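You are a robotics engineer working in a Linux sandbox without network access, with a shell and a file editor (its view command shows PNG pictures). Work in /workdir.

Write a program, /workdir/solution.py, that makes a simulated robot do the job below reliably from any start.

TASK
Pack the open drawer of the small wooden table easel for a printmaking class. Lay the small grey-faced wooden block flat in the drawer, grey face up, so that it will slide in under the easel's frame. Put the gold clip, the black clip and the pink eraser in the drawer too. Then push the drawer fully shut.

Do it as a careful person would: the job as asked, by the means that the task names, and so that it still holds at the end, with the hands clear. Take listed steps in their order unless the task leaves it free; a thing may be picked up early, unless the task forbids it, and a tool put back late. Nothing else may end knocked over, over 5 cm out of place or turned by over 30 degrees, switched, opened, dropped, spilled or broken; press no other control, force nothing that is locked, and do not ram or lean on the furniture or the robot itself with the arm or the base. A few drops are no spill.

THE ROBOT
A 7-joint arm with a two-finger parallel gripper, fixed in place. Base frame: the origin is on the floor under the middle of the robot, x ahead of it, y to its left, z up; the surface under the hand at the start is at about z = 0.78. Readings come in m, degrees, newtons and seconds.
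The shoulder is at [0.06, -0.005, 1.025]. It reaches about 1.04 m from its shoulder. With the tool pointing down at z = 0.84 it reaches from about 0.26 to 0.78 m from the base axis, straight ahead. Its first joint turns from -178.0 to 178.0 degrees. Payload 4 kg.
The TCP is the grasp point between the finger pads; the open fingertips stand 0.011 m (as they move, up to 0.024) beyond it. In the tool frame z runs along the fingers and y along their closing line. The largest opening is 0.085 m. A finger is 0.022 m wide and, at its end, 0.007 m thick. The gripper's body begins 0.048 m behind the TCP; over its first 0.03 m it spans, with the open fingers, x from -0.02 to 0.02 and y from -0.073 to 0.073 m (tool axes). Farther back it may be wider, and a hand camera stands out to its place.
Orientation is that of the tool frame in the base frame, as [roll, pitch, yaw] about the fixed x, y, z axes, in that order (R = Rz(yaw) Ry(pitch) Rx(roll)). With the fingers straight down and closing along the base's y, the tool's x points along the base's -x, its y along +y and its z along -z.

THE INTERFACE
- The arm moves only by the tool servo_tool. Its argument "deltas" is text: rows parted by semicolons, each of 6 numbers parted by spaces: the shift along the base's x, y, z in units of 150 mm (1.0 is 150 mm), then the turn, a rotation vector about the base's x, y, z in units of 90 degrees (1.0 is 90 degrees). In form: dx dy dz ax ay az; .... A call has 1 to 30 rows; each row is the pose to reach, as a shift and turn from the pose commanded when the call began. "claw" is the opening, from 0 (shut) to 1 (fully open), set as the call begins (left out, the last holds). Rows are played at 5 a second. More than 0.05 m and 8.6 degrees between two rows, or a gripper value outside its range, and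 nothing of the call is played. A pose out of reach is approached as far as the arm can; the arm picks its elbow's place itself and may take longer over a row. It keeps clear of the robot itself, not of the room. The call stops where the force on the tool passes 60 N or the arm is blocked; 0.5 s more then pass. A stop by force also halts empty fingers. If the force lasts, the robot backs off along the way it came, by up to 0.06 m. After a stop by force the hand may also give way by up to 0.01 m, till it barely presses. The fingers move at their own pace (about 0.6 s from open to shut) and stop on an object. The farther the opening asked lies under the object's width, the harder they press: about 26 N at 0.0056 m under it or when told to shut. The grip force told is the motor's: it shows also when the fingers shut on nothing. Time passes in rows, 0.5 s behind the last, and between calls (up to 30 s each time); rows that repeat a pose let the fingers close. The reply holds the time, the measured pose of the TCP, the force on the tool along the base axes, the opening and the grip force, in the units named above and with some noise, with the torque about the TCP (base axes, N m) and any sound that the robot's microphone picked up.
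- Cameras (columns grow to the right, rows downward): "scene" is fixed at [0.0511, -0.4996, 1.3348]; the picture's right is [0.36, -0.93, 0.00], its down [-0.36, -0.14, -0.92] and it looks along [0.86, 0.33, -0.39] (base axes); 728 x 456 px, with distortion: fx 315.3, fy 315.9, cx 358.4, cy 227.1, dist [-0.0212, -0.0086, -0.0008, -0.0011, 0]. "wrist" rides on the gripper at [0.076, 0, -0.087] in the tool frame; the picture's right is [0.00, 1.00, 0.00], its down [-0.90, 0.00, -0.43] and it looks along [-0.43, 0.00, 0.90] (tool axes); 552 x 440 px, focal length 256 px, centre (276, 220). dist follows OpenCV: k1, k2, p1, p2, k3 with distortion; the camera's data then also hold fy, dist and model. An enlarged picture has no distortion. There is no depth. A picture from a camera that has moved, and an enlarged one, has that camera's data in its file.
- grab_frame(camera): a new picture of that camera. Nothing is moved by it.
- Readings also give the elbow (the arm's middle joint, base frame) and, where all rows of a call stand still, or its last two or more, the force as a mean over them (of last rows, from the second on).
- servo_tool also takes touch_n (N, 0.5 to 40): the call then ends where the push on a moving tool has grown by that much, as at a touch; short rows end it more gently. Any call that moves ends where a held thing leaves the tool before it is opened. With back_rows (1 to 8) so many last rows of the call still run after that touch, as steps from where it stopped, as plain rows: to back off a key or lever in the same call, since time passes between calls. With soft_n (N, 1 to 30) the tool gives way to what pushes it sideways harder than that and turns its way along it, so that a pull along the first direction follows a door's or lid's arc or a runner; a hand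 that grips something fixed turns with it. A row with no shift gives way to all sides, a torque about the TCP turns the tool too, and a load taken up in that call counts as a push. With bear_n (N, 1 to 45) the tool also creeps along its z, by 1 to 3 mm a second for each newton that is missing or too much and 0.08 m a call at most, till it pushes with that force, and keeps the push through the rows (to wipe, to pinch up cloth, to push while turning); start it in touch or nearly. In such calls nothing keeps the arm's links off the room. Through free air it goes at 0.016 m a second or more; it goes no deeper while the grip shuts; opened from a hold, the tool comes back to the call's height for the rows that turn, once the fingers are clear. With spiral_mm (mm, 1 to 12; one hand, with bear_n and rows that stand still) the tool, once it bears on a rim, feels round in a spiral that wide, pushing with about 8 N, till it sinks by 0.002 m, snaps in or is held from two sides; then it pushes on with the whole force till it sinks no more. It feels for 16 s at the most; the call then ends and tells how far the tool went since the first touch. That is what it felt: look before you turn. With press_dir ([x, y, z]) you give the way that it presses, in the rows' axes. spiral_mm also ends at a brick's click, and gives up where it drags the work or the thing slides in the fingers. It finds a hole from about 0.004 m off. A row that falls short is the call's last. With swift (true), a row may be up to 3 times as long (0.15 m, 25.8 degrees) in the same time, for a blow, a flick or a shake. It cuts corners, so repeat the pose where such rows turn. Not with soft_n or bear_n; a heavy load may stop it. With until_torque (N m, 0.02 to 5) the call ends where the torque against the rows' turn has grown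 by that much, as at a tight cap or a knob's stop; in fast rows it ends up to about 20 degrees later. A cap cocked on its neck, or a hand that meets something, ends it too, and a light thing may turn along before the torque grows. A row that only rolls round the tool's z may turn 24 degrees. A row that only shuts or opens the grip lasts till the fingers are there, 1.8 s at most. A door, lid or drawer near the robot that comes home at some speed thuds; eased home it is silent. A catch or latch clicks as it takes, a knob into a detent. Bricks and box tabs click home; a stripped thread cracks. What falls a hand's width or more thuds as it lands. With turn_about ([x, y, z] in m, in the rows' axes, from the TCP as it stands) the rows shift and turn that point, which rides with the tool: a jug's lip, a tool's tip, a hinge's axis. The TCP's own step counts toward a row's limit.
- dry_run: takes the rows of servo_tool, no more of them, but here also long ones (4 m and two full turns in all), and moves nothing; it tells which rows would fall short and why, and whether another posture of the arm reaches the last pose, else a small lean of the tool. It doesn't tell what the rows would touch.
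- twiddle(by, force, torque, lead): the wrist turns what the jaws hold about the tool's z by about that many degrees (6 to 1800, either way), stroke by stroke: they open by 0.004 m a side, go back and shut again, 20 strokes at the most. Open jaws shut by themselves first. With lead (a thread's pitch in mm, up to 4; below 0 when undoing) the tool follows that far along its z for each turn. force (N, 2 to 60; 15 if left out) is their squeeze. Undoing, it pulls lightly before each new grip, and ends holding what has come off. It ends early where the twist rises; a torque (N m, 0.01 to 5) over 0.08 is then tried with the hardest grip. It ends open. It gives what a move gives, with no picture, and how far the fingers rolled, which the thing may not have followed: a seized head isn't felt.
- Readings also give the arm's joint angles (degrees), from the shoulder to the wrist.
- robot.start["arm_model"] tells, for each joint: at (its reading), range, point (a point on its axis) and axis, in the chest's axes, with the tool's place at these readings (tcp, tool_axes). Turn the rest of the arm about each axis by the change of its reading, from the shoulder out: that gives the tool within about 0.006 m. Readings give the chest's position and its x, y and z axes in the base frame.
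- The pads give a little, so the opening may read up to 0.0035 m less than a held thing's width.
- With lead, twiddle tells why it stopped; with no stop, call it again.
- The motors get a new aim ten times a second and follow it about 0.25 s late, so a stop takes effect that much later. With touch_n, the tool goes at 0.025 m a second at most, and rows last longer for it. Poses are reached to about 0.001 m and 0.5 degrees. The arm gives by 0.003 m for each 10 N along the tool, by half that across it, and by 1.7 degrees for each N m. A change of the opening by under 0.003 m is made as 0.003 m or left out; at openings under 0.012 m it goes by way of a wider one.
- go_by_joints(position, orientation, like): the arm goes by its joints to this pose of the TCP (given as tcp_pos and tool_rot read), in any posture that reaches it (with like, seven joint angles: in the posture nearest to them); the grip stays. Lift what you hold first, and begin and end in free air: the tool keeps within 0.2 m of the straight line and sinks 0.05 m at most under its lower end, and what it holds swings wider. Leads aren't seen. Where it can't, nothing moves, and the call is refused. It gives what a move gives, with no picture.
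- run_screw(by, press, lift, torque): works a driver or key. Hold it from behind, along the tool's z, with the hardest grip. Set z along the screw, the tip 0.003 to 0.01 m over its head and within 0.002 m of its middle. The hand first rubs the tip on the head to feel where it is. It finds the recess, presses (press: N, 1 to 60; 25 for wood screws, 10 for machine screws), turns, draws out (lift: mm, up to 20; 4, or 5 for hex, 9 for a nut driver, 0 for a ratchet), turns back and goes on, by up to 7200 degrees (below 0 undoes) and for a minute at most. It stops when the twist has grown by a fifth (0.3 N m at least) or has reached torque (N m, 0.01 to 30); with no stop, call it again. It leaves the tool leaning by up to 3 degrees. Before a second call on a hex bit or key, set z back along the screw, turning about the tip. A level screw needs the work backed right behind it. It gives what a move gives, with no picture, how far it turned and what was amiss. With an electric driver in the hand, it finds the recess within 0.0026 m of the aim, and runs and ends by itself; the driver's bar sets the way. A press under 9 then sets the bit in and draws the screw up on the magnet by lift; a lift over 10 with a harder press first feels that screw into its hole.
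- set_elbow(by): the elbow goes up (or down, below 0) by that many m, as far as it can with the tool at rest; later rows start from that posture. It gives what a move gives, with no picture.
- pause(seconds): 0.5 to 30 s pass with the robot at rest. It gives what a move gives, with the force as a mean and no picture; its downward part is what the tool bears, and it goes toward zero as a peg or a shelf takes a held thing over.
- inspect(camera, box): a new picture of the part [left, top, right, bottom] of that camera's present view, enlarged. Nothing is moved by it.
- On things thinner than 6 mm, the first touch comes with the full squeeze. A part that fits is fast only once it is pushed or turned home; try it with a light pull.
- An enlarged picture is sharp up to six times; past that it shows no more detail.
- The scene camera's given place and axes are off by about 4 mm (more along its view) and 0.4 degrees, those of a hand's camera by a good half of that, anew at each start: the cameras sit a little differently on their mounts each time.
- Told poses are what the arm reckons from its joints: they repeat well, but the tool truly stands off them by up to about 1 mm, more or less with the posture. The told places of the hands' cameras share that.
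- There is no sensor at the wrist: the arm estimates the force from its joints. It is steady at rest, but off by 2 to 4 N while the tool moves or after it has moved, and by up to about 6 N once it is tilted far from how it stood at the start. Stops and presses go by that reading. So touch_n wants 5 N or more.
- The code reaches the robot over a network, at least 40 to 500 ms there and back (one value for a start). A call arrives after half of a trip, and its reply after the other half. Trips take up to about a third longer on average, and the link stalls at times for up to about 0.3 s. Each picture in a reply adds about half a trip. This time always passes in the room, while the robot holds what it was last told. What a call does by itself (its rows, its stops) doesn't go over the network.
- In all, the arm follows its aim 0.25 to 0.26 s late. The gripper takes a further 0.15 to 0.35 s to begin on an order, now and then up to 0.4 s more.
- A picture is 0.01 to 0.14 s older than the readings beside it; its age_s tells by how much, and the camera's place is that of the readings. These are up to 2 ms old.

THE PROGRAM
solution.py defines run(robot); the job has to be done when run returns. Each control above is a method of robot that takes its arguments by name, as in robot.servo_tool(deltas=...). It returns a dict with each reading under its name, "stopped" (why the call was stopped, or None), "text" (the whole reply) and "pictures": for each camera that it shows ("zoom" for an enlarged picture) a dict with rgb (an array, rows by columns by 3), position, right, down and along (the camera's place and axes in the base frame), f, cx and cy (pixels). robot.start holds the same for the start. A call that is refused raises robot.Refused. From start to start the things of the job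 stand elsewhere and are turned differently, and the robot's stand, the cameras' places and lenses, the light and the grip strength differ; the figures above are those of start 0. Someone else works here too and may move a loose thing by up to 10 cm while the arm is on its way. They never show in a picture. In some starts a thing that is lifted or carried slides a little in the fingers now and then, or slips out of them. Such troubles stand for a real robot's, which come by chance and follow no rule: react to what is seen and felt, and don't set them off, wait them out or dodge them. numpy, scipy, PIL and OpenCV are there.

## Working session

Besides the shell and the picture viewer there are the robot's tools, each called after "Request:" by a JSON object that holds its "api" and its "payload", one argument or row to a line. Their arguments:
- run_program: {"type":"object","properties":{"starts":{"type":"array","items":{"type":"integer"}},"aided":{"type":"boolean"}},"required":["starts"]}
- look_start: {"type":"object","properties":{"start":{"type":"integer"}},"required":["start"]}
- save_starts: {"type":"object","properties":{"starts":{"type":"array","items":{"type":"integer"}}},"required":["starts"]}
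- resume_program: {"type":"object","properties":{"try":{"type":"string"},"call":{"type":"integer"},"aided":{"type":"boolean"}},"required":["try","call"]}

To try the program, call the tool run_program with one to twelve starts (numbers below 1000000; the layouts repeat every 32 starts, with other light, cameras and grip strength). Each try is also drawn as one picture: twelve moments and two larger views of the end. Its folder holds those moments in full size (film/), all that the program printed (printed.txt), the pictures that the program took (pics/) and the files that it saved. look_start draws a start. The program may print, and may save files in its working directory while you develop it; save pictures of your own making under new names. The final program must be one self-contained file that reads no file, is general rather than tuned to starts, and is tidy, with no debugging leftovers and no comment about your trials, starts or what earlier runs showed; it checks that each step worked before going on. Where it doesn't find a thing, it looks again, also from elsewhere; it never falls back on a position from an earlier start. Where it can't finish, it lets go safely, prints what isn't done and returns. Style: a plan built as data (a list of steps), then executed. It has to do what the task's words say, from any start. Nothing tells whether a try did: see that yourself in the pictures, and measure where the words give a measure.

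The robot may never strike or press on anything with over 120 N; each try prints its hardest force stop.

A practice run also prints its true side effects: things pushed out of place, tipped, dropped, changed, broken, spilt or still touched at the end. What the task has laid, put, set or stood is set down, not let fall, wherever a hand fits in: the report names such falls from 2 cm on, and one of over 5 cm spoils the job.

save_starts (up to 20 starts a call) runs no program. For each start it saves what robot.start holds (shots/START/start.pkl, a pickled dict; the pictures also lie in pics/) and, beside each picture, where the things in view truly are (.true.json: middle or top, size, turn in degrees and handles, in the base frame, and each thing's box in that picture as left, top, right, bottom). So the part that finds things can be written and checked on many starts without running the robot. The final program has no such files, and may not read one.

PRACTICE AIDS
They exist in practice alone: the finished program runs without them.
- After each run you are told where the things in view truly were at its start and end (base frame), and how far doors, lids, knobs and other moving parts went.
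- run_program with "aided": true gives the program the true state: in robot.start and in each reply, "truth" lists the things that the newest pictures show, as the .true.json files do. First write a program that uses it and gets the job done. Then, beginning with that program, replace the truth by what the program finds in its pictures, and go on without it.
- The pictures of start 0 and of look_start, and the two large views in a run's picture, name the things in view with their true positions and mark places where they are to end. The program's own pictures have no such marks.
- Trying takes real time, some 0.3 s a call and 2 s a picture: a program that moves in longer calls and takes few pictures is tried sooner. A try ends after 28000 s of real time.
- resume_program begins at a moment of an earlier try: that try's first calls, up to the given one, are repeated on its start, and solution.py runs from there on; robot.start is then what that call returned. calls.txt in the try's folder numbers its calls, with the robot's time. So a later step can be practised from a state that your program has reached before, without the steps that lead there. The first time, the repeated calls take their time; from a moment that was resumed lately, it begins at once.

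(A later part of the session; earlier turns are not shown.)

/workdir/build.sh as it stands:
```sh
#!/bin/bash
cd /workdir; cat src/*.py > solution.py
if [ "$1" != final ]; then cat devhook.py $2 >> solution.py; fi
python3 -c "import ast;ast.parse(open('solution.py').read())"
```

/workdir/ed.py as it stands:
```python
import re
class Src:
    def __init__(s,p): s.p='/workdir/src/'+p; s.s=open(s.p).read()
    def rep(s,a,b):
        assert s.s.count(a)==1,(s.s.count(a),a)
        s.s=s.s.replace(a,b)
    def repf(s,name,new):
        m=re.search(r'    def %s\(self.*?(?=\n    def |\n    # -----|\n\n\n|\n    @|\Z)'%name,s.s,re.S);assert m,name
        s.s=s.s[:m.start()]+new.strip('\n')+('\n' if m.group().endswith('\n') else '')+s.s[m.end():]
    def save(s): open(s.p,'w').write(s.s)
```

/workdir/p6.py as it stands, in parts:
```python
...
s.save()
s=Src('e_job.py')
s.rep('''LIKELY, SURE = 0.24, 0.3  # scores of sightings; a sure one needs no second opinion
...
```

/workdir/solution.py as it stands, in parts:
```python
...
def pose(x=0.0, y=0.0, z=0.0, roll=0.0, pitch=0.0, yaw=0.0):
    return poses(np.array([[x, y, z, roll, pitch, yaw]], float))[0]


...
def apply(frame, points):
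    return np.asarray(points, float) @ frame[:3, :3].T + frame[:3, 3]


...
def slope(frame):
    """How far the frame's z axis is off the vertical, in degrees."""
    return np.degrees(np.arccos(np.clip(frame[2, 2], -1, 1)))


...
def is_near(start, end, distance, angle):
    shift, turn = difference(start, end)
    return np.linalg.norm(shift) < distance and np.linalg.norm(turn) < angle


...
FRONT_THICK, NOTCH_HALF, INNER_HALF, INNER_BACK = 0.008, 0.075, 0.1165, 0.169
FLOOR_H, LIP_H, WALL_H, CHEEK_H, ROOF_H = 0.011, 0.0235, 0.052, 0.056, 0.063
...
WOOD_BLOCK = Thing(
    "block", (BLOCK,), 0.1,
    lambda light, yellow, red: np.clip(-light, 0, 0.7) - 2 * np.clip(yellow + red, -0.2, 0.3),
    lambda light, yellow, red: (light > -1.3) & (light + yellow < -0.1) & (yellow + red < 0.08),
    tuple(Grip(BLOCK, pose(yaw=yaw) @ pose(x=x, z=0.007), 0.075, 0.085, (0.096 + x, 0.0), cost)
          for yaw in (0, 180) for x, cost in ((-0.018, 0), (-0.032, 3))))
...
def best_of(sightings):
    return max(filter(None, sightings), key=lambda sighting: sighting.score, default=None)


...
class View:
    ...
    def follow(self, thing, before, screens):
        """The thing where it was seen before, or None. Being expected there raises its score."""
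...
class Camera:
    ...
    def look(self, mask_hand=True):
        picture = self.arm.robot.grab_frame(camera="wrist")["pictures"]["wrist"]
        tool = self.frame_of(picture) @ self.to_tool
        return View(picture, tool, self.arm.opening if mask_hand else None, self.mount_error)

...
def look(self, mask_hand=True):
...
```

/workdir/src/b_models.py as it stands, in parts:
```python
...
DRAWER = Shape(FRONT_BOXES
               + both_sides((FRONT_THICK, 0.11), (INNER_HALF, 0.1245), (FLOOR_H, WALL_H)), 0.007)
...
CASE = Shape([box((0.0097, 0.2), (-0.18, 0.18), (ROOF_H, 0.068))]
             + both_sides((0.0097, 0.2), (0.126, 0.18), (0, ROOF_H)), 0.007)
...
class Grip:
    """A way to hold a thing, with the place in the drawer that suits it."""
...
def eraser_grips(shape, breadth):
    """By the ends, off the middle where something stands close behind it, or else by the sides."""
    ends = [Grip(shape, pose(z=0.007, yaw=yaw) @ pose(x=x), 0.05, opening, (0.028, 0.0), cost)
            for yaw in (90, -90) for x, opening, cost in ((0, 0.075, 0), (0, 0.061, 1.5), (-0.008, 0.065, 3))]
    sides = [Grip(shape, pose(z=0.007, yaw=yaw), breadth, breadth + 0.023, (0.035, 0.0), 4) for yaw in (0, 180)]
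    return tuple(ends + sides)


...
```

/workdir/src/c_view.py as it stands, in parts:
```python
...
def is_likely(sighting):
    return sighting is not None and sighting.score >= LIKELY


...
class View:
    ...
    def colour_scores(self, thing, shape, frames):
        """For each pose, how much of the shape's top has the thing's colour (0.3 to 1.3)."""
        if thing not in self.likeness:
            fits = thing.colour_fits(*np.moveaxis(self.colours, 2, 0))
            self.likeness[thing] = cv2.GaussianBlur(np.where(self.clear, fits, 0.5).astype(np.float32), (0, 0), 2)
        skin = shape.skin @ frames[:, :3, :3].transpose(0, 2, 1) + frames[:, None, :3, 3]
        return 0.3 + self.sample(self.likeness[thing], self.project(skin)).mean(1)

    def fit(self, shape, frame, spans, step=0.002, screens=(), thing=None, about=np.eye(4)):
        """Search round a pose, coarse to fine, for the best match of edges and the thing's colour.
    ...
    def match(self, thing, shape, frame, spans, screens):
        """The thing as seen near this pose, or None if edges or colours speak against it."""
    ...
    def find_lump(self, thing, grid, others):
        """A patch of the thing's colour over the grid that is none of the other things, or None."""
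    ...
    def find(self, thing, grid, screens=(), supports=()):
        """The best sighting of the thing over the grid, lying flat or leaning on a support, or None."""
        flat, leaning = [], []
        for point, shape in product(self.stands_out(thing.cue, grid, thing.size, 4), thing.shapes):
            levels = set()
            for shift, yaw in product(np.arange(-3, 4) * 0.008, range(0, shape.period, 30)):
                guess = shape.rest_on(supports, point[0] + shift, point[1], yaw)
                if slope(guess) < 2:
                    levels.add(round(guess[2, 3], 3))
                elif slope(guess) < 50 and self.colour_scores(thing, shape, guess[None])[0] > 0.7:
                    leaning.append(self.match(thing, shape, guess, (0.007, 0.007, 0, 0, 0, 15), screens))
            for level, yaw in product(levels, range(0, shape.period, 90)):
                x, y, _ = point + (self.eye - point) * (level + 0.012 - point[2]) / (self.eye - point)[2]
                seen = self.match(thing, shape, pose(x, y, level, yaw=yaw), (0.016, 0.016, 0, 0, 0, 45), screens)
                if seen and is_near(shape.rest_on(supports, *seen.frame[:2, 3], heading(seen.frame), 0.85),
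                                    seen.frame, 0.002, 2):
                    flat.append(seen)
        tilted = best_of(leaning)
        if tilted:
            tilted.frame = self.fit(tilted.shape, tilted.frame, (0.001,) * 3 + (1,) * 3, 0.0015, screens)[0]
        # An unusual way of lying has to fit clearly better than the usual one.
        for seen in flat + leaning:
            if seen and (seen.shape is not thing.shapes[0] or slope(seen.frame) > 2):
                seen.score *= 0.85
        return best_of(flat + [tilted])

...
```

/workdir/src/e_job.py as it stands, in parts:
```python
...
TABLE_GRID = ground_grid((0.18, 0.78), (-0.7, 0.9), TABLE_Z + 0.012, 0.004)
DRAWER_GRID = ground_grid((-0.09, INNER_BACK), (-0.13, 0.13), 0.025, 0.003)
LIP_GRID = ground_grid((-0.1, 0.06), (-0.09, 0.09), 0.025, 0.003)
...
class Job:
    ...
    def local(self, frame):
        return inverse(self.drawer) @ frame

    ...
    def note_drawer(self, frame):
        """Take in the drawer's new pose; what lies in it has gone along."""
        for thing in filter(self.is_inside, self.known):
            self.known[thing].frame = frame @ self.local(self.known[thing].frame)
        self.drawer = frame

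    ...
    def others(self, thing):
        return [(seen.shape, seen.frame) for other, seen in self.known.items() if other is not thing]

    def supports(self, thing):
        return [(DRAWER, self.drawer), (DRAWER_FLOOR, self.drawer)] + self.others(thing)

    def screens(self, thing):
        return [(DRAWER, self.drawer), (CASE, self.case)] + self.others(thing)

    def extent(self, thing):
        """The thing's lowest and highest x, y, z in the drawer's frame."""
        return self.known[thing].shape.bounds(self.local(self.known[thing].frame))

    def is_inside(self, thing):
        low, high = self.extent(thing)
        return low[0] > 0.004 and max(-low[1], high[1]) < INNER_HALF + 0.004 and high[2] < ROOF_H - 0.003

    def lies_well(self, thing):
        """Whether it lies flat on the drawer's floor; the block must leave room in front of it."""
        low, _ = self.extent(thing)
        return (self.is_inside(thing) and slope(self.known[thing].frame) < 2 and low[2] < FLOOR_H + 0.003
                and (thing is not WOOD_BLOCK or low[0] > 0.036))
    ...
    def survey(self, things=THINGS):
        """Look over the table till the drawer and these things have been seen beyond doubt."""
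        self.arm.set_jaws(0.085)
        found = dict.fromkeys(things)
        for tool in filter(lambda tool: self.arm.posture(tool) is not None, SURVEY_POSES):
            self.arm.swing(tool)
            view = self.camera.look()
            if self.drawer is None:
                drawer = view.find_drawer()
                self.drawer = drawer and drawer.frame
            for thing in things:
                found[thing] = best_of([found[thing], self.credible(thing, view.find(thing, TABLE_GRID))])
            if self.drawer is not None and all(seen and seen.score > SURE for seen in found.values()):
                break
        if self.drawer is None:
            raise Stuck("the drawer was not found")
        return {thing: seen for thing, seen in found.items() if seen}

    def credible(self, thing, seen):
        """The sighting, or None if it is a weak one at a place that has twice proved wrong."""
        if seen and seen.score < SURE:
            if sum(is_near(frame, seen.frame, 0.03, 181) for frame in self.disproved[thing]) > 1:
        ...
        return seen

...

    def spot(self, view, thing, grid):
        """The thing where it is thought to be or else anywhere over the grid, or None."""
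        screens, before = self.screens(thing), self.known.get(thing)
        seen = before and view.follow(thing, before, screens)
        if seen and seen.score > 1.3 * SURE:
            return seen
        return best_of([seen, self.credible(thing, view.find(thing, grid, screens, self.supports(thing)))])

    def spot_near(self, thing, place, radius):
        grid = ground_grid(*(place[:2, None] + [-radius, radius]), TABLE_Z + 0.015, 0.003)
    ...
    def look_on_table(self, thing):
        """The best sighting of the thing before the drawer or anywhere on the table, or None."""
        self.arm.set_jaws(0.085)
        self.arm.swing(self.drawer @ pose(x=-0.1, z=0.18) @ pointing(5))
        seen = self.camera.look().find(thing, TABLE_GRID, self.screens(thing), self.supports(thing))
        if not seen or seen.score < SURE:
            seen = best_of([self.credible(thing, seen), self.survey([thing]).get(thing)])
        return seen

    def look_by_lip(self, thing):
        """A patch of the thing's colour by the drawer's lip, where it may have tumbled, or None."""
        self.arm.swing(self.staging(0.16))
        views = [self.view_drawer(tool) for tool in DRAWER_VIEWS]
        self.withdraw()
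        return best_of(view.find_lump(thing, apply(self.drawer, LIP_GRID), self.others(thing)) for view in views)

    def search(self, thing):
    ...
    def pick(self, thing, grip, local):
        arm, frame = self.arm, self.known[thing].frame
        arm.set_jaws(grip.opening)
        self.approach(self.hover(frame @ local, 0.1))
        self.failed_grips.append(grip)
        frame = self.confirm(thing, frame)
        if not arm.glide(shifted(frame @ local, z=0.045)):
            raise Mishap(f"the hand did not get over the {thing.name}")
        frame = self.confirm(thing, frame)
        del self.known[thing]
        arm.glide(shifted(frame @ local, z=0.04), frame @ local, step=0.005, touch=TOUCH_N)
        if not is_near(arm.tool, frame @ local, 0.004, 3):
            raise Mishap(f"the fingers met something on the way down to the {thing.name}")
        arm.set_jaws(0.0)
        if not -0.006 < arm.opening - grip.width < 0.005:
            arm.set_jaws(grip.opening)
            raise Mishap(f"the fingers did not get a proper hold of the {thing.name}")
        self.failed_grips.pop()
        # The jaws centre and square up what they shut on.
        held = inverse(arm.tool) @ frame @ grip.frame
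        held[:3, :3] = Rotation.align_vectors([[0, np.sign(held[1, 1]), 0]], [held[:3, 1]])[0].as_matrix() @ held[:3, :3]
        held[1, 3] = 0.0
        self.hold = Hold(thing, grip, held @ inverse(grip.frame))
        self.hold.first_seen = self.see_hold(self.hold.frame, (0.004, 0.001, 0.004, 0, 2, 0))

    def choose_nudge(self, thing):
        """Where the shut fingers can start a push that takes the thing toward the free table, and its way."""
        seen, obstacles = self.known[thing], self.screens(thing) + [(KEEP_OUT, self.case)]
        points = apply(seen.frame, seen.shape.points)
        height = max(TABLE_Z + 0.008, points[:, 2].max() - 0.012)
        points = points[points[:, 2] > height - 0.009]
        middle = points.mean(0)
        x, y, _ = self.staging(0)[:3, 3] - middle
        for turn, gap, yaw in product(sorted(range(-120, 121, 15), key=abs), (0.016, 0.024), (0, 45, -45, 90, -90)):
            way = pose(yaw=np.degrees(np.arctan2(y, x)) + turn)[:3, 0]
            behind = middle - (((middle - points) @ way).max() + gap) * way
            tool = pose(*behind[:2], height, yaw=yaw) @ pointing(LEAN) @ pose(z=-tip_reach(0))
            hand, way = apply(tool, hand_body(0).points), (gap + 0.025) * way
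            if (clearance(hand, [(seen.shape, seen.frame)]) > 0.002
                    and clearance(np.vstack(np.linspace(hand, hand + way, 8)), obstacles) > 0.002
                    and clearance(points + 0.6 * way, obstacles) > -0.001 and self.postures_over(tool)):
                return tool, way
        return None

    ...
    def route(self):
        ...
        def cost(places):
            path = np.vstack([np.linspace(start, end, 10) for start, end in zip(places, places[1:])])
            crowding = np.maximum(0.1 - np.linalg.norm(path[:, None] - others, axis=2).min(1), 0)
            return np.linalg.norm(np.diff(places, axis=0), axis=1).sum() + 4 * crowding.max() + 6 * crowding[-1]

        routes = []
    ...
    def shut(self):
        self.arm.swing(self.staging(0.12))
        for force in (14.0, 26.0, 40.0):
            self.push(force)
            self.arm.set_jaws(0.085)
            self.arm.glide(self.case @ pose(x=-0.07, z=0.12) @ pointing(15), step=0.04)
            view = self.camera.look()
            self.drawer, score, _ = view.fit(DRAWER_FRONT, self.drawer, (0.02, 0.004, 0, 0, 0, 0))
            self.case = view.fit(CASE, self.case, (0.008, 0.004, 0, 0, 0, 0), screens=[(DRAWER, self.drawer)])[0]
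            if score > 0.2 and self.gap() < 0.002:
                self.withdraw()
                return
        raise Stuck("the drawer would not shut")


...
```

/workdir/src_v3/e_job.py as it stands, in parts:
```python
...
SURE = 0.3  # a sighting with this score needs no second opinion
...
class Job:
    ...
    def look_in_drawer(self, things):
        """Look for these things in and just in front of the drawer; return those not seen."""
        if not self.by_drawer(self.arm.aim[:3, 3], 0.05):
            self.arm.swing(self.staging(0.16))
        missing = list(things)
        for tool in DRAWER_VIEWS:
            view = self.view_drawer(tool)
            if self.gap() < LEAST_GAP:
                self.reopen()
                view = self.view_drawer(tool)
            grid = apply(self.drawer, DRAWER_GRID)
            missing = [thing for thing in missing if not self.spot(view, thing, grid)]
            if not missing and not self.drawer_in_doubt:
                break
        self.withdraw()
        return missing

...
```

View /workdir/v/s.png

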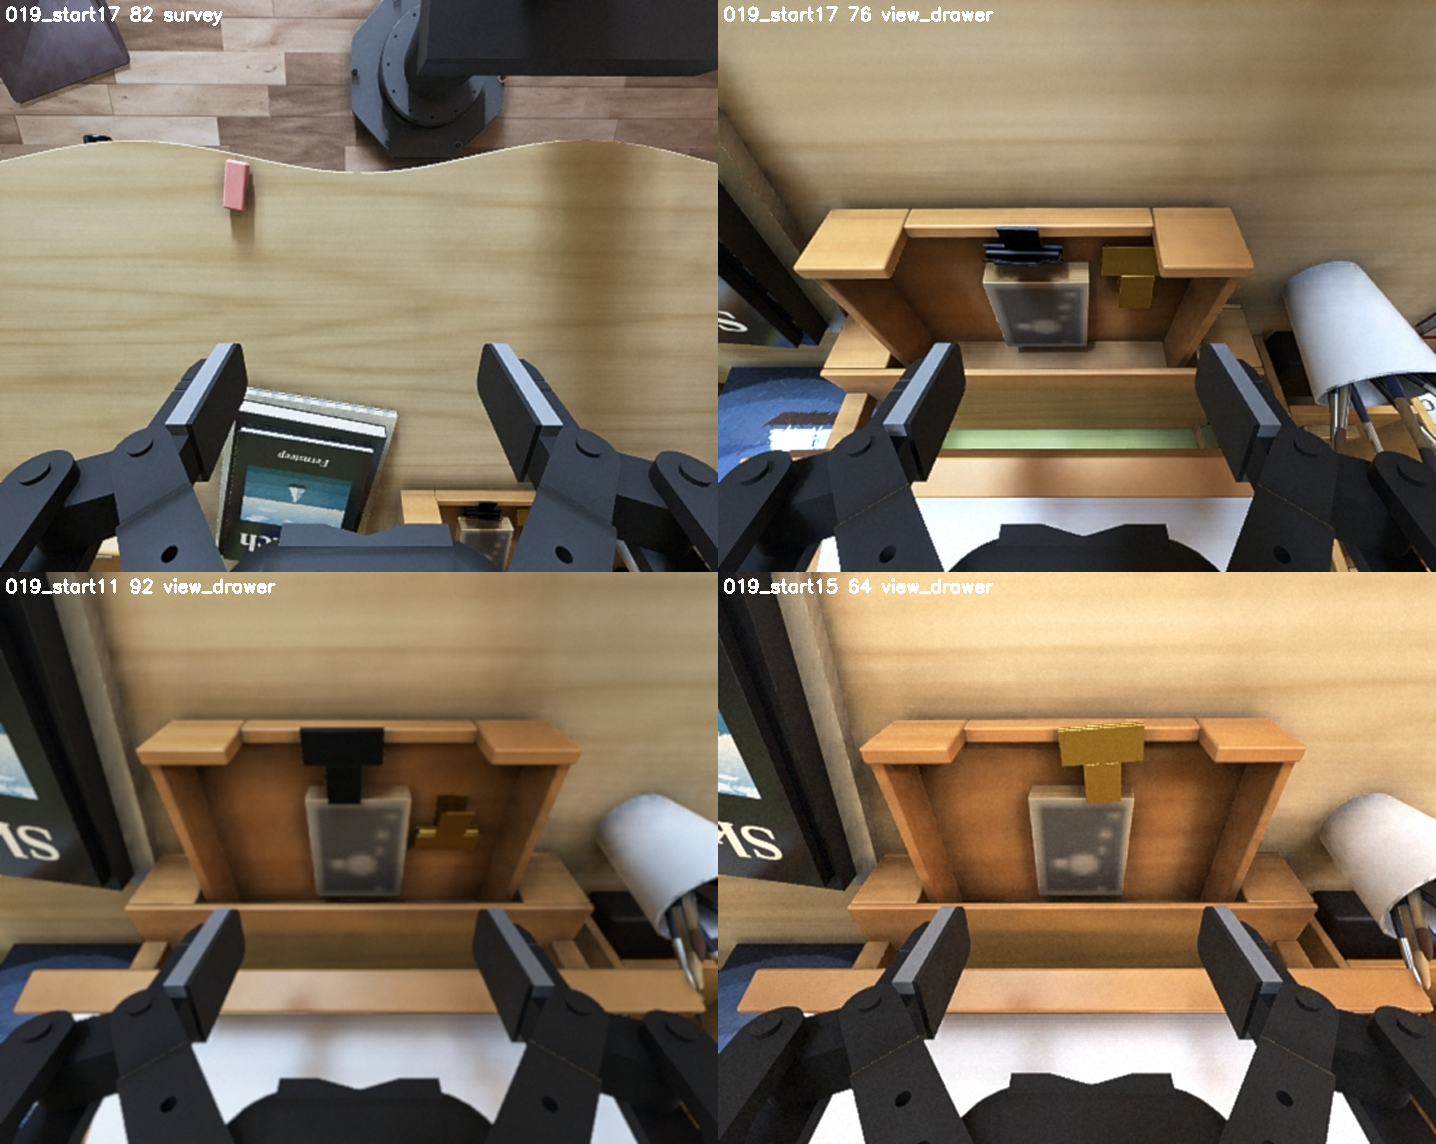

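```bash
cd /workdir && cat > p7.py <<'E'
from ed import Src
s=Src('e_job.py')
s.repf('is_inside','''
    def is_inside(self, thing):
        """Whether it is in the drawer and fits under the easel. Small things may lean on the lip."""
        low, high = self.extent(thing)
        if thing is WOOD_BLOCK and (low[0] < 0.004 or slope(self.known[thing].frame) > 2):
            return False
        return low[0] > -0.006 and max(-low[1], high[1]) < INNER_HALF + 0.004 and high[2] < ROOF_H - 0.003
''')
s.repf('credible','''
    def find(self, view, thing, grid):
        """The thing over the grid, or None. Impossible and twice disproved sightings don't count."""
        if self.case is None:
            return view.find(thing, grid)
        seen = view.find(thing, grid, self.screens(thing), self.supports(thing))
        if seen is None or self.local(seen.frame)[0, 3] > INNER_BACK - 0.01:
            return None
        disproofs = sum(is_near(frame, seen.frame, 0.03, 181) for frame in self.disproved[thing])
        return seen if seen.score > SURE or disproofs < 2 else None
''')
s.rep('self.credible(thing, view.find(thing, TABLE_GRID))','self.find(view, thing, TABLE_GRID)')
s.repf('spot','''
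    def spot(self, view, thing, grid):
        """The thing where it is thought to be or else anywhere over the grid, or None."""
        before = self.known.get(thing)
        seen = before and view.follow(thing, before, self.screens(thing))
        if seen and seen.score > 1.3 * SURE:
            return seen
        return best_of([seen, self.find(view, thing, grid)])
''')
s.rep('''        seen = self.camera.look().find(thing, TABLE_GRID, self.screens(thing), self.supports(thing))
        if not seen or seen.score < SURE:
            seen = best_of([self.credible(thing, seen), self.survey([thing]).get(thing)])
''','''        seen = self.find(self.camera.look(), thing, TABLE_GRID)
        if not seen or seen.score < SURE:
            seen = best_of([seen, self.survey([thing]).get(thing)])
''')
s.rep('sorted(range(-120, 121, 15), key=abs)','sorted(range(-165, 181, 15), key=abs)')
s.save()
E
python3 p7.py; ./build.sh final; awk 'length>110{print FILENAME":"FNR": "length}' src/*.py; python3 -m pyflakes solution.py 2>&1 | head; wc -l solution.py; sed -n '/def pack/,/def fingertips_at/p' src/e_job.py
```

```text
src/b_models.py:191: 112
src/c_view.py:102: 114
src/c_view.py:207: 113
src/e_job.py:237: 115
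src/e_job.py:257: 113
src/e_job.py:359: 121
src/e_job.py:372: 116
src/e_job.py:461: 112
src/e_job.py:661: 113
python3.13: No module named pyflakes
1395 solution.py
    def pack(self, thing):
        """Get the thing into the drawer, from wherever it is or gets to."""
        for _ in range(TRIES):
            try:
                if thing not in self.known:
                    self.search(thing)
                if self.drawer_in_doubt:
                    self.look_in_drawer([])
                grasp = None if self.lies_well(thing) else self.choose_grasp(thing)
                if grasp:
                    self.pick(thing, *grasp)
                    self.carry()
                    self.lay()
                    self.verify([thing])
                if self.is_inside(thing):
                    return
                if not grasp:
                    self.nudge(thing)
            except Mishap as mishap:
                print(f"{mishap}; trying again".capitalize())
                self.let_go()
        raise Stuck(f"the {thing.name} would not go into the drawer")

    def check_contents(self):
        self.verify(THINGS)
        for thing in THINGS:
            if not self.is_inside(thing):
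                self.pack(thing)

    # ----- moving the drawer

    def fingertips_at(self, x, y, z, lean=PUSH_LEAN):
```

```bash
cd /workdir && cat > p8.py <<'E'
from ed import Src
s=Src('b_models.py')
s.rep('''    sides = [Grip(shape, pose(z=0.007, yaw=yaw), breadth, breadth + 0.023, (0.035, 0.0), 4) for yaw in (0, 180)]
''','''    sides = [Grip(shape, pose(z=0.007, yaw=yaw), breadth, breadth + 0.023, (0.035, 0.0), 4)
             for yaw in (0, 180)]
''')
s.save()
s=Src('c_view.py')
s.rep('''            fits = thing.colour_fits(*np.moveaxis(self.colours, 2, 0))
            self.likeness[thing] = cv2.GaussianBlur(np.where(self.clear, fits, 0.5).astype(np.float32), (0, 0), 2)
''','''            fits = np.where(self.clear, thing.colour_fits(*np.moveaxis(self.colours, 2, 0)), 0.5)
            self.likeness[thing] = cv2.GaussianBlur(fits.astype(np.float32), (0, 0), 2)
''')
s.rep('''                seen = self.match(thing, shape, pose(x, y, level, yaw=yaw), (0.016, 0.016, 0, 0, 0, 45), screens)
''','''                guess = pose(x, y, level, yaw=yaw)
                seen = self.match(thing, shape, guess, (0.016, 0.016, 0, 0, 0, 45), screens)
''')
s.save()
s=Src('e_job.py')
s.rep('''            for thing in things:
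                if not is_likely(found[thing]):
                    found[thing] = best_of([found[thing], self.spot(view, thing, apply(self.drawer, DRAWER_GRID))])
''','''            grid = apply(self.drawer, DRAWER_GRID)
            for thing in things:
                if not is_likely(found[thing]):
                    found[thing] = best_of([found[thing], self.spot(view, thing, grid)])
''')
s.rep('''        return best_of(view.find_lump(thing, apply(self.drawer, LIP_GRID), self.others(thing)) for view in views)
''','''        grid = apply(self.drawer, LIP_GRID)
        return best_of(view.find_lump(thing, grid, self.others(thing)) for view in views)
''')
s.rep('''        held[:3, :3] = Rotation.align_vectors([[0, np.sign(held[1, 1]), 0]], [held[:3, 1]])[0].as_matrix() @ held[:3, :3]
''','''        square, _ = Rotation.align_vectors([[0, np.sign(held[1, 1]), 0]], [held[:3, 1]])
        held[:3, :3] = square.as_matrix() @ held[:3, :3]
''')
s.rep('''        for turn, gap, yaw in product(sorted(range(-165, 181, 15), key=abs), (0.016, 0.024), (0, 45, -45, 90, -90)):
''','''        turns = sorted(range(-165, 181, 15), key=abs)
        for turn, gap, yaw in product(turns, (0.016, 0.024), (0, 45, -45, 90, -90)):
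''')
s.rep('''        """Where the shut fingers can start a push that takes the thing toward the free table, and its way."""''','''        """The tool's pose and way for a push on the thing, best toward the free table, or None."""''')
s.rep('''            crowding = np.maximum(0.1 - np.linalg.norm(path[:, None] - others, axis=2).min(1), 0)
            return np.linalg.norm(np.diff(places, axis=0), axis=1).sum() + 4 * crowding.max() + 6 * crowding[-1]
''','''            length = np.linalg.norm(np.diff(places, axis=0), axis=1).sum()
            crowding = np.maximum(0.1 - np.linalg.norm(path[:, None] - others, axis=2).min(1), 0)
            return length + 4 * crowding.max() + 6 * crowding[-1]
''')
s.rep('''            self.case = view.fit(CASE, self.case, (0.008, 0.004, 0, 0, 0, 0), screens=[(DRAWER, self.drawer)])[0]
''','''            self.case, _, _ = view.fit(CASE, self.case, (0.008, 0.004, 0, 0, 0, 0),
                                       screens=[(DRAWER, self.drawer)])
''')
s.save()
E
python3 p8.py; ./build.sh final; awk 'length>110{print FNR": "length}' solution.py; python3 - <<'E'
import ast,re,collections
src=open('/workdir/solution.py').read();t=ast.parse(src)
names=[n.name for n in ast.walk(t) if isinstance(n,(ast.FunctionDef,ast.ClassDef))]+[x.id for n in t.body if isinstance(n,ast.Assign) for tt in n.targets for x in ast.walk(tt) if isinstance(x,ast.Name)]
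print([n for n in names if len(re.findall(r'\b'+n+r'\b',src))<2])
for f in ast.walk(t):
    if isinstance(f,ast.FunctionDef):
        st={n.id for n in ast.walk(f) if isinstance(n,ast.Name) and isinstance(n.ctx,ast.Store)}|{a.arg for a in f.args.args}
        ld={n.id for n in ast.walk(f) if isinstance(n,ast.Name) and isinstance(n.ctx,ast.Load)}
        if st-ld-{'_','self'}: print(f.name,st-ld-{'_','self'})
print(collections.Counter(re.findall(r'self\.(\w+)',src)).most_common()[-25:])
E
cp solution.py sol_candidate1.py
```

```text
[]
[('match_drawer', 1), ('azimuth', 1), ('glide', 1), ('look', 1), ('tips', 1), ('note_drawer', 1), ('reopen', 1), ('look_at_last_place', 1), ('look_by_lip', 1), ('grasp_pose', 1), ('choose_nudge', 1), ('route', 1), ('choose_spot', 1), ('has_slid', 1), ('put_back', 1), ('search', 1), ('lies_well', 1), ('choose_grasp', 1), ('pick', 1), ('carry', 1), ('lay', 1), ('nudge', 1), ('let_go', 1), ('pack', 1), ('push', 1)]
```

Request:
{"api": "run_program", "payload": {
  "starts": [104,81,67,69,74,78]
}}

```text
start 104: the program ran to its end; ended at 241 s after 117 calls; force stops 0; side effects: none; picture: runs/020_start104/film.png
truly, at the start (base frame, m): lino block middle [0.639, 0.051, 0.789], turned 26.0 degrees; table easel drawer compartment top [0.805, -0.015, 0.791], turned -90.0 degrees; drawing board clip middle [0.311, 0.516, 0.785], turned 141.0 degrees; drawing board clip middle [0.326, 0.274, 0.785], turned -52.0 degrees; eraser middle [0.39, -0.289, 0.786], turned -140.0 degrees; table easel drawer middle [0.809, -0.015, 0.802], slid to 0.11 (shut 0.0, open 0.12); board clip jaw middle [0.321, 0.27, 0.791], turned to -0.0 degrees (shut 0.0, open 28.0); round brush middle [0.782, 0.211, 0.861], turned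 145.0 degrees; round brush middle [0.783, 0.231, 0.859], turned 168.0 degrees
truly, at the end (base frame, m): lino block middle [0.921, -0.014, 0.8], turned 0.0 degrees; table easel drawer compartment top [0.915, -0.015, 0.791], turned -90.0 degrees; drawing board clip middle [0.904, 0.058, 0.796], turned 90.0 degrees; eraser middle [0.855, -0.015, 0.797], turned -90.0 degrees; table easel drawer middle [0.919, -0.015, 0.802], slid to 0.0 (shut 0.0, open 0.12); round brush middle [0.782, 0.211, 0.861], turned 145.0 degrees; round brush middle [0.8, 0.196, 0.855], turned -179.0 degrees; round brush middle [0.793, 0.202, 0.852], turned -169.0 degrees; board clip jaw middle [0.871, -0.086, 0.801], turned to -0.0 degrees (shut 0.0, open 28.0); table easel middle [0.914, -0.015, 0.99], turned -90.0 degrees; round brush middle [0.783, 0.231, 0.859], turned 168.0 degrees; canvas panel middle [0.899, -0.003, 1.041], turned -90.0 degrees; round brush middle [0.823, 0.207, 0.854], turned 162.0 degrees; sketchbook middle [0.709, -0.288, 0.818], turned -101.0 degrees; art book middle [0.704, -0.286, 0.803], turned -103.0 degrees; round brush middle [0.793, 0.239, 0.855], turned 159.0 degrees
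truly, parts that move: table easel drawer slides from 0 (shut) to 120 (open) mm: 110 at the start, -0 to 110 on the way, 0 at the end; board clip jaw turns from 0 (shut) to 28 (open) degrees: -0 at the start, -0 to -0 on the way, -0 at the end; board clip jaw turns from 0 (shut) to 28 (open) degrees: -0 at the start, -0 to -0 on the way, -0 at the end; board clip jaw turns from 0 (shut) to 28 (open) degrees: -0 at the start, -0 to -0 on the way, -0 at the end; desk first upper drawer slides from 0 (shut) to 336 (open) mm: 0 at the start, 0 to 0 on the way, 0 at the end; desk first lower drawer slides from 0 (shut) to 336 (open) mm: 0 at the start, 0 to 0 on the way, 0 at the end; desk second upper drawer slides from 0 (shut) to 336 (open) mm: 0 at the start, 0 to 0 on the way, 0 at the end; board clip jaw turns from 0 (shut) to 28 (open) degrees: -0 at the start, -0 to -0 on the way, -0 at the end
Done: get the arm and the camera ready
Done: find the things
Done: measure the drawer
Done: lay the block flat in the drawer
Done: put the gold clip in the drawer
Done: put the black clip in the drawer
Done: put the eraser in the drawer
Done: check that everything is in the drawer
Done: push the drawer shut

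start 81: the program ran to its end; ended at 382 s after 180 calls; force stops 0; side effects: none; picture: runs/020_start81/film.png
truly, at the start (base frame, m): lino block middle [0.634, -0.01, 0.789], turned 134.0 degrees; table easel drawer compartment top [0.805, -0.015, 0.791], turned -90.0 degrees; drawing board clip middle [0.332, 0.353, 0.785], turned -70.0 degrees; drawing board clip middle [0.41, 0.235, 0.785], turned -179.0 degrees; eraser middle [0.294, -0.332, 0.786], turned -11.0 degrees; table easel drawer middle [0.809, -0.015, 0.802], slid to 0.11 (shut 0.0, open 0.12); board clip jaw middle [0.41, 0.241, 0.791], turned to -0.0 degrees (shut 0.0, open 28.0)
truly, at the end (base frame, m): lino block middle [0.926, -0.016, 0.8], turned 0.0 degrees; table easel drawer compartment top [0.915, -0.015, 0.791], turned -90.0 degrees; drawing board clip middle [0.907, -0.088, 0.796], turned 91.0 degrees; eraser middle [0.856, -0.015, 0.797], turned -90.0 degrees; table easel drawer middle [0.919, -0.015, 0.802], slid to 0.0 (shut 0.0, open 0.12); round brush middle [0.782, 0.211, 0.861], turned 145.0 degrees; round brush middle [0.8, 0.196, 0.855], turned -179.0 degrees; board clip jaw middle [0.872, 0.056, 0.801], turned to -0.0 degrees (shut 0.0, open 28.0); round brush middle [0.793, 0.202, 0.852], turned -169.0 degrees; table easel middle [0.914, -0.015, 0.99], turned -90.0 degrees; round brush middle [0.783, 0.231, 0.859], turned 168.0 degrees; canvas panel middle [0.899, -0.003, 1.041], turned -90.0 degrees; sketchbook middle [0.709, -0.288, 0.818], turned -101.0 degrees; round brush middle [0.823, 0.207, 0.854], turned 162.0 degrees; art book middle [0.704, -0.286, 0.803], turned -103.0 degrees; round brush middle [0.793, 0.239, 0.855],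 turned 159.0 degrees
truly, parts that move: table easel drawer slides from 0 (shut) to 120 (open) mm: 110 at the start, -0 to 110 on the way, 0 at the end; board clip jaw turns from 0 (shut) to 28 (open) degrees: -0 at the start, -0 to -0 on the way, -0 at the end; board clip jaw turns from 0 (shut) to 28 (open) degrees: -0 at the start, -0 to -0 on the way, -0 at the end; board clip jaw turns from 0 (shut) to 28 (open) degrees: -0 at the start, -0 to -0 on the way, -0 at the end; desk first upper drawer slides from 0 (shut) to 336 (open) mm: 0 at the start, 0 to 0 on the way, 0 at the end; desk first lower drawer slides from 0 (shut) to 336 (open) mm: 0 at the start, 0 to 0 on the way, 0 at the end; desk second upper drawer slides from 0 (shut) to 336 (open) mm: 0 at the start, 0 to 0 on the way, 0 at the end; desk second lower drawer slides from 0 (shut) to 336 (open) mm: 0 at the start, 0 to 0 on the way, 0 at the end
Done: get the arm and the camera ready
Done: find the things
Done: measure the drawer
The block slipped out of the fingers; trying again
The block slipped out of the fingers; trying again
The block is not where it was; trying again
The block is not where it was; trying again
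The block slipped out of the fingers; trying again
Done: lay the block flat in the drawer
Done: put the gold clip in the drawer
Done: put the black clip in the drawer
Done: put the eraser in the drawer
Done: check that everything is in the drawer
Done: push the drawer shut

start 67: the program ran to its end; ended at 296 s after 132 calls; force stops 0; side effects: none; picture: runs/020_start67/film.png
truly, at the start (base frame, m): lino block middle [0.335, -0.134, 0.789], turned -55.0 degrees; table easel drawer compartment top [0.805, -0.015, 0.791], turned -90.0 degrees; drawing board clip middle [0.385, 0.621, 0.785], turned 50.0 degrees; eraser middle [0.482, -0.141, 0.786], turned 107.0 degrees; table easel drawer middle [0.809, -0.015, 0.802], slid to 0.11 (shut 0.0, open 0.12); board clip jaw middle [0.368, 0.44, 0.791], turned to -0.0 degrees (shut 0.0, open 28.0); desk first upper drawer middle [0.436, 0.39, 0.717], slid to 0.0 (shut 0.0, open 0.336)
truly, at the end (base frame, m): lino block middle [0.923, -0.014, 0.8], turned -180.0 degrees; table easel drawer compartment top [0.915, -0.015, 0.791], turned -90.0 degrees; drawing board clip middle [0.908, 0.057, 0.796], turned 89.0 degrees; eraser middle [0.86, -0.014, 0.797], turned -90.0 degrees; table easel drawer middle [0.919, -0.015, 0.802], slid to 0.0 (shut 0.0, open 0.12); board clip jaw middle [0.872, -0.087, 0.801], turned to -0.0 degrees (shut 0.0, open 28.0); table easel middle [0.914, -0.015, 0.99], turned -90.0 degrees; round brush middle [0.783, 0.231, 0.859], turned 168.0 degrees; canvas panel middle [0.899, -0.003, 1.041], turned -90.0 degrees; sketchbook middle [0.709, -0.288, 0.818], turned -101.0 degrees; art book middle [0.704, -0.286, 0.803], turned -103.0 degrees; round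 brush middle [0.793, 0.239, 0.855], turned 159.0 degrees; brush cup middle [0.805, 0.22, 0.826], turned 180.0 degrees; sketchbook middle [0.707, -0.286, 0.786], turned -101.0 degrees; board clip jaw middle [0.915, 0.057, 0.801], turned to -0.0 degrees (shut 0.0, open 28.0); round brush middle [0.822, 0.238, 0.861], turned 152.0 degrees
truly, parts that move: table easel drawer slides from 0 (shut) to 120 (open) mm: 110 at the start, -0 to 110 on the way, 0 at the end; board clip jaw turns from 0 (shut) to 28 (open) degrees: -0 at the start, -0 to -0 on the way, -0 at the end; desk first upper drawer slides from 0 (shut) to 336 (open) mm: 0 at the start, 0 to 0 on the way, 0 at the end; board clip jaw turns from 0 (shut) to 28 (open) degrees: -0 at the start, -0 to -0 on the way, -0 at the end; board clip jaw turns from 0 (shut) to 28 (open) degrees: -0 at the start, -0 to -0 on the way, -0 at the end; desk first lower drawer slides from 0 (shut) to 336 (open) mm: 0 at the start, 0 to 0 on the way, 0 at the end; desk second upper drawer slides from 0 (shut) to 336 (open) mm: 0 at the start, 0 to 0 on the way, 0 at the end; desk second lower drawer slides from 0 (shut) to 336 (open) mm: 0 at the start, 0 to 0 on the way, 0 at the end
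Done: get the arm and the camera ready
Done: find the things
Done: measure the drawer
Done: lay the block flat in the drawer
The gold clip is not where it was; trying again
The gold clip is not where it was; trying again
Done: put the gold clip in the drawer
Done: put the black clip in the drawer
Done: put the eraser in the drawer
Done: check that everything is in the drawer
Done: push the drawer shut

start 69: the program ran to its end; ended at 289 s after 135 calls; force stops 0; side effects: none; picture: runs/020_start69/film.png
truly, at the start (base frame, m): lino block middle [0.396, 0.019, 0.789], turned -87.0 degrees; table easel drawer compartment top [0.805, 0.035, 0.791], turned -90.0 degrees; drawing board clip middle [0.296, 0.458, 0.785], turned 95.0 degrees; drawing board clip middle [0.603, 0.486, 0.785], turned 51.0 degrees; eraser middle [0.45, -0.123, 0.786], turned -131.0 degrees; table easel drawer middle [0.809, 0.035, 0.802], slid to 0.11 (shut 0.0, open 0.12)
truly, at the end (base frame, m): lino block middle [0.924, 0.035, 0.8], turned 0.0 degrees; table easel drawer compartment top [0.915, 0.035, 0.791], turned -90.0 degrees; drawing board clip middle [0.907, 0.107, 0.796], turned 89.0 degrees; drawing board clip middle [0.906, -0.037, 0.796], turned 89.0 degrees; eraser middle [0.859, 0.036, 0.797], turned -90.0 degrees; table easel drawer middle [0.919, 0.035, 0.802], slid to 0.0 (shut 0.0, open 0.12); table easel middle [0.914, 0.035, 0.99], turned -90.0 degrees; round brush middle [0.783, 0.281, 0.859], turned 168.0 degrees; canvas panel middle [0.899, 0.047, 1.041], turned -90.0 degrees; sketchbook middle [0.709, -0.238, 0.818], turned -101.0 degrees; art book middle [0.704, -0.236, 0.803], turned -103.0 degrees; round brush middle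 [0.793, 0.289, 0.855], turned 159.0 degrees; brush cup middle [0.805, 0.27, 0.826], turned 180.0 degrees; sketchbook middle [0.707, -0.236, 0.786], turned -101.0 degrees; board clip jaw middle [0.913, 0.107, 0.801], turned to -0.0 degrees (shut 0.0, open 28.0); board clip jaw middle [0.912, -0.037, 0.801], turned to -0.0 degrees (shut 0.0, open 28.0)
truly, parts that move: table easel drawer slides from 0 (shut) to 120 (open) mm: 110 at the start, -0 to 110 on the way, 0 at the end; desk second upper drawer slides from 0 (shut) to 336 (open) mm: 0 at the start, 0 to 0 on the way, 0 at the end; board clip jaw turns from 0 (shut) to 28 (open) degrees: -0 at the start, -0 to -0 on the way, -0 at the end; board clip jaw turns from 0 (shut) to 28 (open) degrees: -0 at the start, -0 to -0 on the way, -0 at the end; desk first upper drawer slides from 0 (shut) to 336 (open) mm: 0 at the start, 0 to 0 on the way, 0 at the end; desk first lower drawer slides from 0 (shut) to 336 (open) mm: 0 at the start, 0 to 0 on the way, 0 at the end; desk second lower drawer slides from 0 (shut) to 336 (open) mm: 0 at the start, 0 to 0 on the way, 0 at the end; pochade box clasp turns from 0 (shut) to 90 (open) degrees: -0 at the start, -0 to -0 on the way, -0 at the end
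Done: get the arm and the camera ready
Done: find the things
Done: measure the drawer
Done: lay the block flat in the drawer
Done: put the gold clip in the drawer
Done: put the black clip in the drawer
Done: put the eraser in the drawer
Done: check that everything is in the drawer
Done: push the drawer shut

start 74: the program ran to its end; ended at 353 s after 155 calls; force stops 0; side effects: none; picture: runs/020_start74/film.png
truly, at the start (base frame, m): lino block middle [0.343, 0.051, 0.789], turned 84.0 degrees; table easel drawer compartment top [0.805, -0.015, 0.791], turned -90.0 degrees; drawing board clip middle [0.539, 0.317, 0.785], turned 164.0 degrees; drawing board clip middle [0.439, 0.402, 0.785], turned -45.0 degrees; eraser middle [0.424, -0.367, 0.786], turned 172.0 degrees; table easel drawer middle [0.809, -0.015, 0.802], slid to 0.11 (shut 0.0, open 0.12); board clip jaw middle [0.541, 0.323, 0.791], turned to -0.0 degrees (shut 0.0, open 28.0); round brush middle [0.782, 0.211, 0.861], turned 145.0 degrees; round brush middle [0.793, 0.202, 0.852], turned -169.0 degrees; round brush middle [0.8, 0.195, 0.855], turned -179.0 degrees; round brush middle [0.783, 0.231, 0.859], turned 168.0 degrees; canvas panel middle [0.899, -0.003, 1.041], turned -90.0 degrees
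truly, at the end (base frame, m): lino block middle [0.918, -0.017, 0.8], turned 180.0 degrees; table easel drawer compartment top [0.915, -0.015, 0.791], turned -90.0 degrees; drawing board clip middle [0.904, 0.054, 0.796], turned 90.0 degrees; eraser middle [0.852, -0.016, 0.797], turned -90.0 degrees; table easel drawer middle [0.919, -0.015, 0.802], slid to 0.0 (shut 0.0, open 0.12); round brush middle [0.782, 0.211, 0.861], turned 145.0 degrees; board clip jaw middle [0.871, -0.088, 0.801], turned to -0.0 degrees (shut 0.0, open 28.0); round brush middle [0.793, 0.202, 0.852], turned -169.0 degrees; table easel middle [0.914, -0.015, 0.99], turned -90.0 degrees; round brush middle [0.783, 0.231, 0.859], turned 168.0 degrees; canvas panel middle [0.899, -0.003, 1.041], turned -90.0 degrees; sketchbook middle [0.709, -0.288, 0.818], turned -101.0 degrees; art book middle [0.704, -0.286, 0.803], turned -103.0 degrees; brush cup middle [0.805, 0.22, 0.826], turned 180.0 degrees; sketchbook middle [0.707, -0.286, 0.786], turned -101.0 degrees; board clip jaw middle [0.91, 0.054, 0.801], turned to -0.0 degrees (shut 0.0, open 28.0)
truly, parts that move: table easel drawer slides from 0 (shut) to 120 (open) mm: 110 at the start, -0 to 110 on the way, 0 at the end; board clip jaw turns from 0 (shut) to 28 (open) degrees: -0 at the start, -0 to -0 on the way, -0 at the end; desk second upper drawer slides from 0 (shut) to 336 (open) mm: 0 at the start, 0 to 0 on the way, 0 at the end; board clip jaw turns from 0 (shut) to 28 (open) degrees: -0 at the start, -0 to -0 on the way, -0 at the end; board clip jaw turns from 0 (shut) to 28 (open) degrees: -0 at the start, -0 to -0 on the way, -0 at the end; desk first upper drawer slides from 0 (shut) to 336 (open) mm: 0 at the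 start, 0 to 0 on the way, 0 at the end; desk first lower drawer slides from 0 (shut) to 336 (open) mm: 0 at the start, 0 to 0 on the way, 0 at the end; desk second lower drawer slides from 0 (shut) to 336 (open) mm: 0 at the start, 0 to 0 on the way, 0 at the end
Done: get the arm and the camera ready
Done: find the things
Done: measure the drawer
Done: lay the block flat in the drawer
Done: put the gold clip in the drawer
Done: put the black clip in the drawer
Done: put the eraser in the drawer
The black clip is not on the table, and is hard to see in the drawer
Done: check that everything is in the drawer
Done: push the drawer shut

start 78: the program ran to its end; ended at 277 s after 124 calls; force stops 0; side effects: none; picture: runs/020_start78/film.png
truly, at the start (base frame, m): lino block middle [0.43, 0.082, 0.789], turned 118.0 degrees; table easel drawer compartment top [0.855, 0.035, 0.791], turned -90.0 degrees; drawing board clip middle [0.351, 0.719, 0.785], turned 7.0 degrees; drawing board clip middle [0.363, 0.431, 0.785], turned 94.0 degrees; eraser middle [0.577, -0.436, 0.786], turned -140.0 degrees; table easel drawer middle [0.859, 0.035, 0.802], slid to 0.11 (shut 0.0, open 0.12); board clip jaw middle [0.37, 0.432, 0.791], turned to -0.0 degrees (shut 0.0, open 28.0)
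truly, at the end (base frame, m): lino block middle [0.972, 0.034, 0.8], turned 0.0 degrees; table easel drawer compartment top [0.966, 0.035, 0.791], turned -90.0 degrees; eraser middle [0.906, 0.034, 0.797], turned -90.0 degrees; table easel drawer middle [0.97, 0.035, 0.802], slid to 0.0 (shut 0.0, open 0.12); board clip jaw middle [0.92, -0.038, 0.801], turned to -0.0 degrees (shut 0.0, open 28.0); round brush middle [0.85, 0.245, 0.855], turned -179.0 degrees; round brush middle [0.832, 0.261, 0.861], turned 145.0 degrees; board clip jaw middle [0.922, 0.106, 0.801], turned to -0.0 degrees (shut 0.0, open 28.0); round brush middle [0.843, 0.252, 0.852], turned -169.0 degrees; table easel middle [0.966, 0.035, 0.99], turned -90.0 degrees; round brush middle [0.833, 0.281, 0.859], turned 168.0 degrees; canvas panel middle [0.95, 0.047, 1.041], turned -90.0 degrees; sketchbook middle [0.759, -0.238, 0.818], turned -101.0 degrees; round brush middle [0.873, 0.257, 0.854], turned 162.0 degrees; art book middle [0.754, -0.236, 0.803], turned -103.0 degrees; sketchbook middle [0.757, -0.236, 0.786], turned -101.0 degrees
truly, parts that move: table easel drawer slides from 0 (shut) to 120 (open) mm: 110 at the start, 0 to 110 on the way, 0 at the end; board clip jaw turns from 0 (shut) to 28 (open) degrees: -0 at the start, -0 to -0 on the way, -0 at the end; board clip jaw turns from 0 (shut) to 28 (open) degrees: -0 at the start, -0 to -0 on the way, -0 at the end; desk first upper drawer slides from 0 (shut) to 336 (open) mm: 0 at the start, 0 to 0 on the way, 0 at the end; board clip jaw turns from 0 (shut) to 28 (open) degrees: -0 at the start, -0 to -0 on the way, -0 at the end; desk second upper drawer slides from 0 (shut) to 336 (open) mm: 0 at the start, 0 to 0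 on the way, 0 at the end; desk second lower drawer slides from 0 (shut) to 336 (open) mm: 0 at the start, 0 to 0 on the way, 0 at the end; desk first lower drawer slides from 0 (shut) to 336 (open) mm: 0 at the start, 0 to 0 on the way, 0 at the end
Done: get the arm and the camera ready
Done: find the things
Done: measure the drawer
Done: lay the block flat in the drawer
Done: put the gold clip in the drawer
Done: put the black clip in the drawer
Done: put the eraser in the drawer
Done: check that everything is in the drawer
Done: push the drawer shut
```

```bash
cd /workdir && ls && wc -l solution.py && diff solution.py sol_candidate1.py && echo same; ls runs | tail -20
```

```text
ba.py
build.sh
col.py
dev.py
devhook.py
ed.py
geo.py
kin.py
lg.py
lib0.py
mont.py
o0.txt
o1.txt
p2.py
p3.py
p4.py
p5.py
p6.py
p7.py
p8.py
patch1.py
pics
runs
shots
sol_candidate1.py
solution.py
src
src_v1
src_v2
src_v3
start0
t1.py
t10.py
t11.py
t12.pkl
t12.py
t13.py
t14.py
t15.py
t16.py
t17.py
t18.py
t2.py
t3.py
t4.py
t5.py
t6.py
t7.py
t8.py
t9.py
tab.py
tf.py
th.py
v
vs.py
x_a.py
x_b.py
x_c.py
x_survey.py
1403 solution.py
same
016_start35
016_start37
016_start41
017_start13
017_start36
018_start16
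018_start18
018_start4
018_start9
019_start11
019_start12
019_start15
019_start17
019_start19
020_start104
020_start67
020_start69
020_start74
020_start78
020_start81
```

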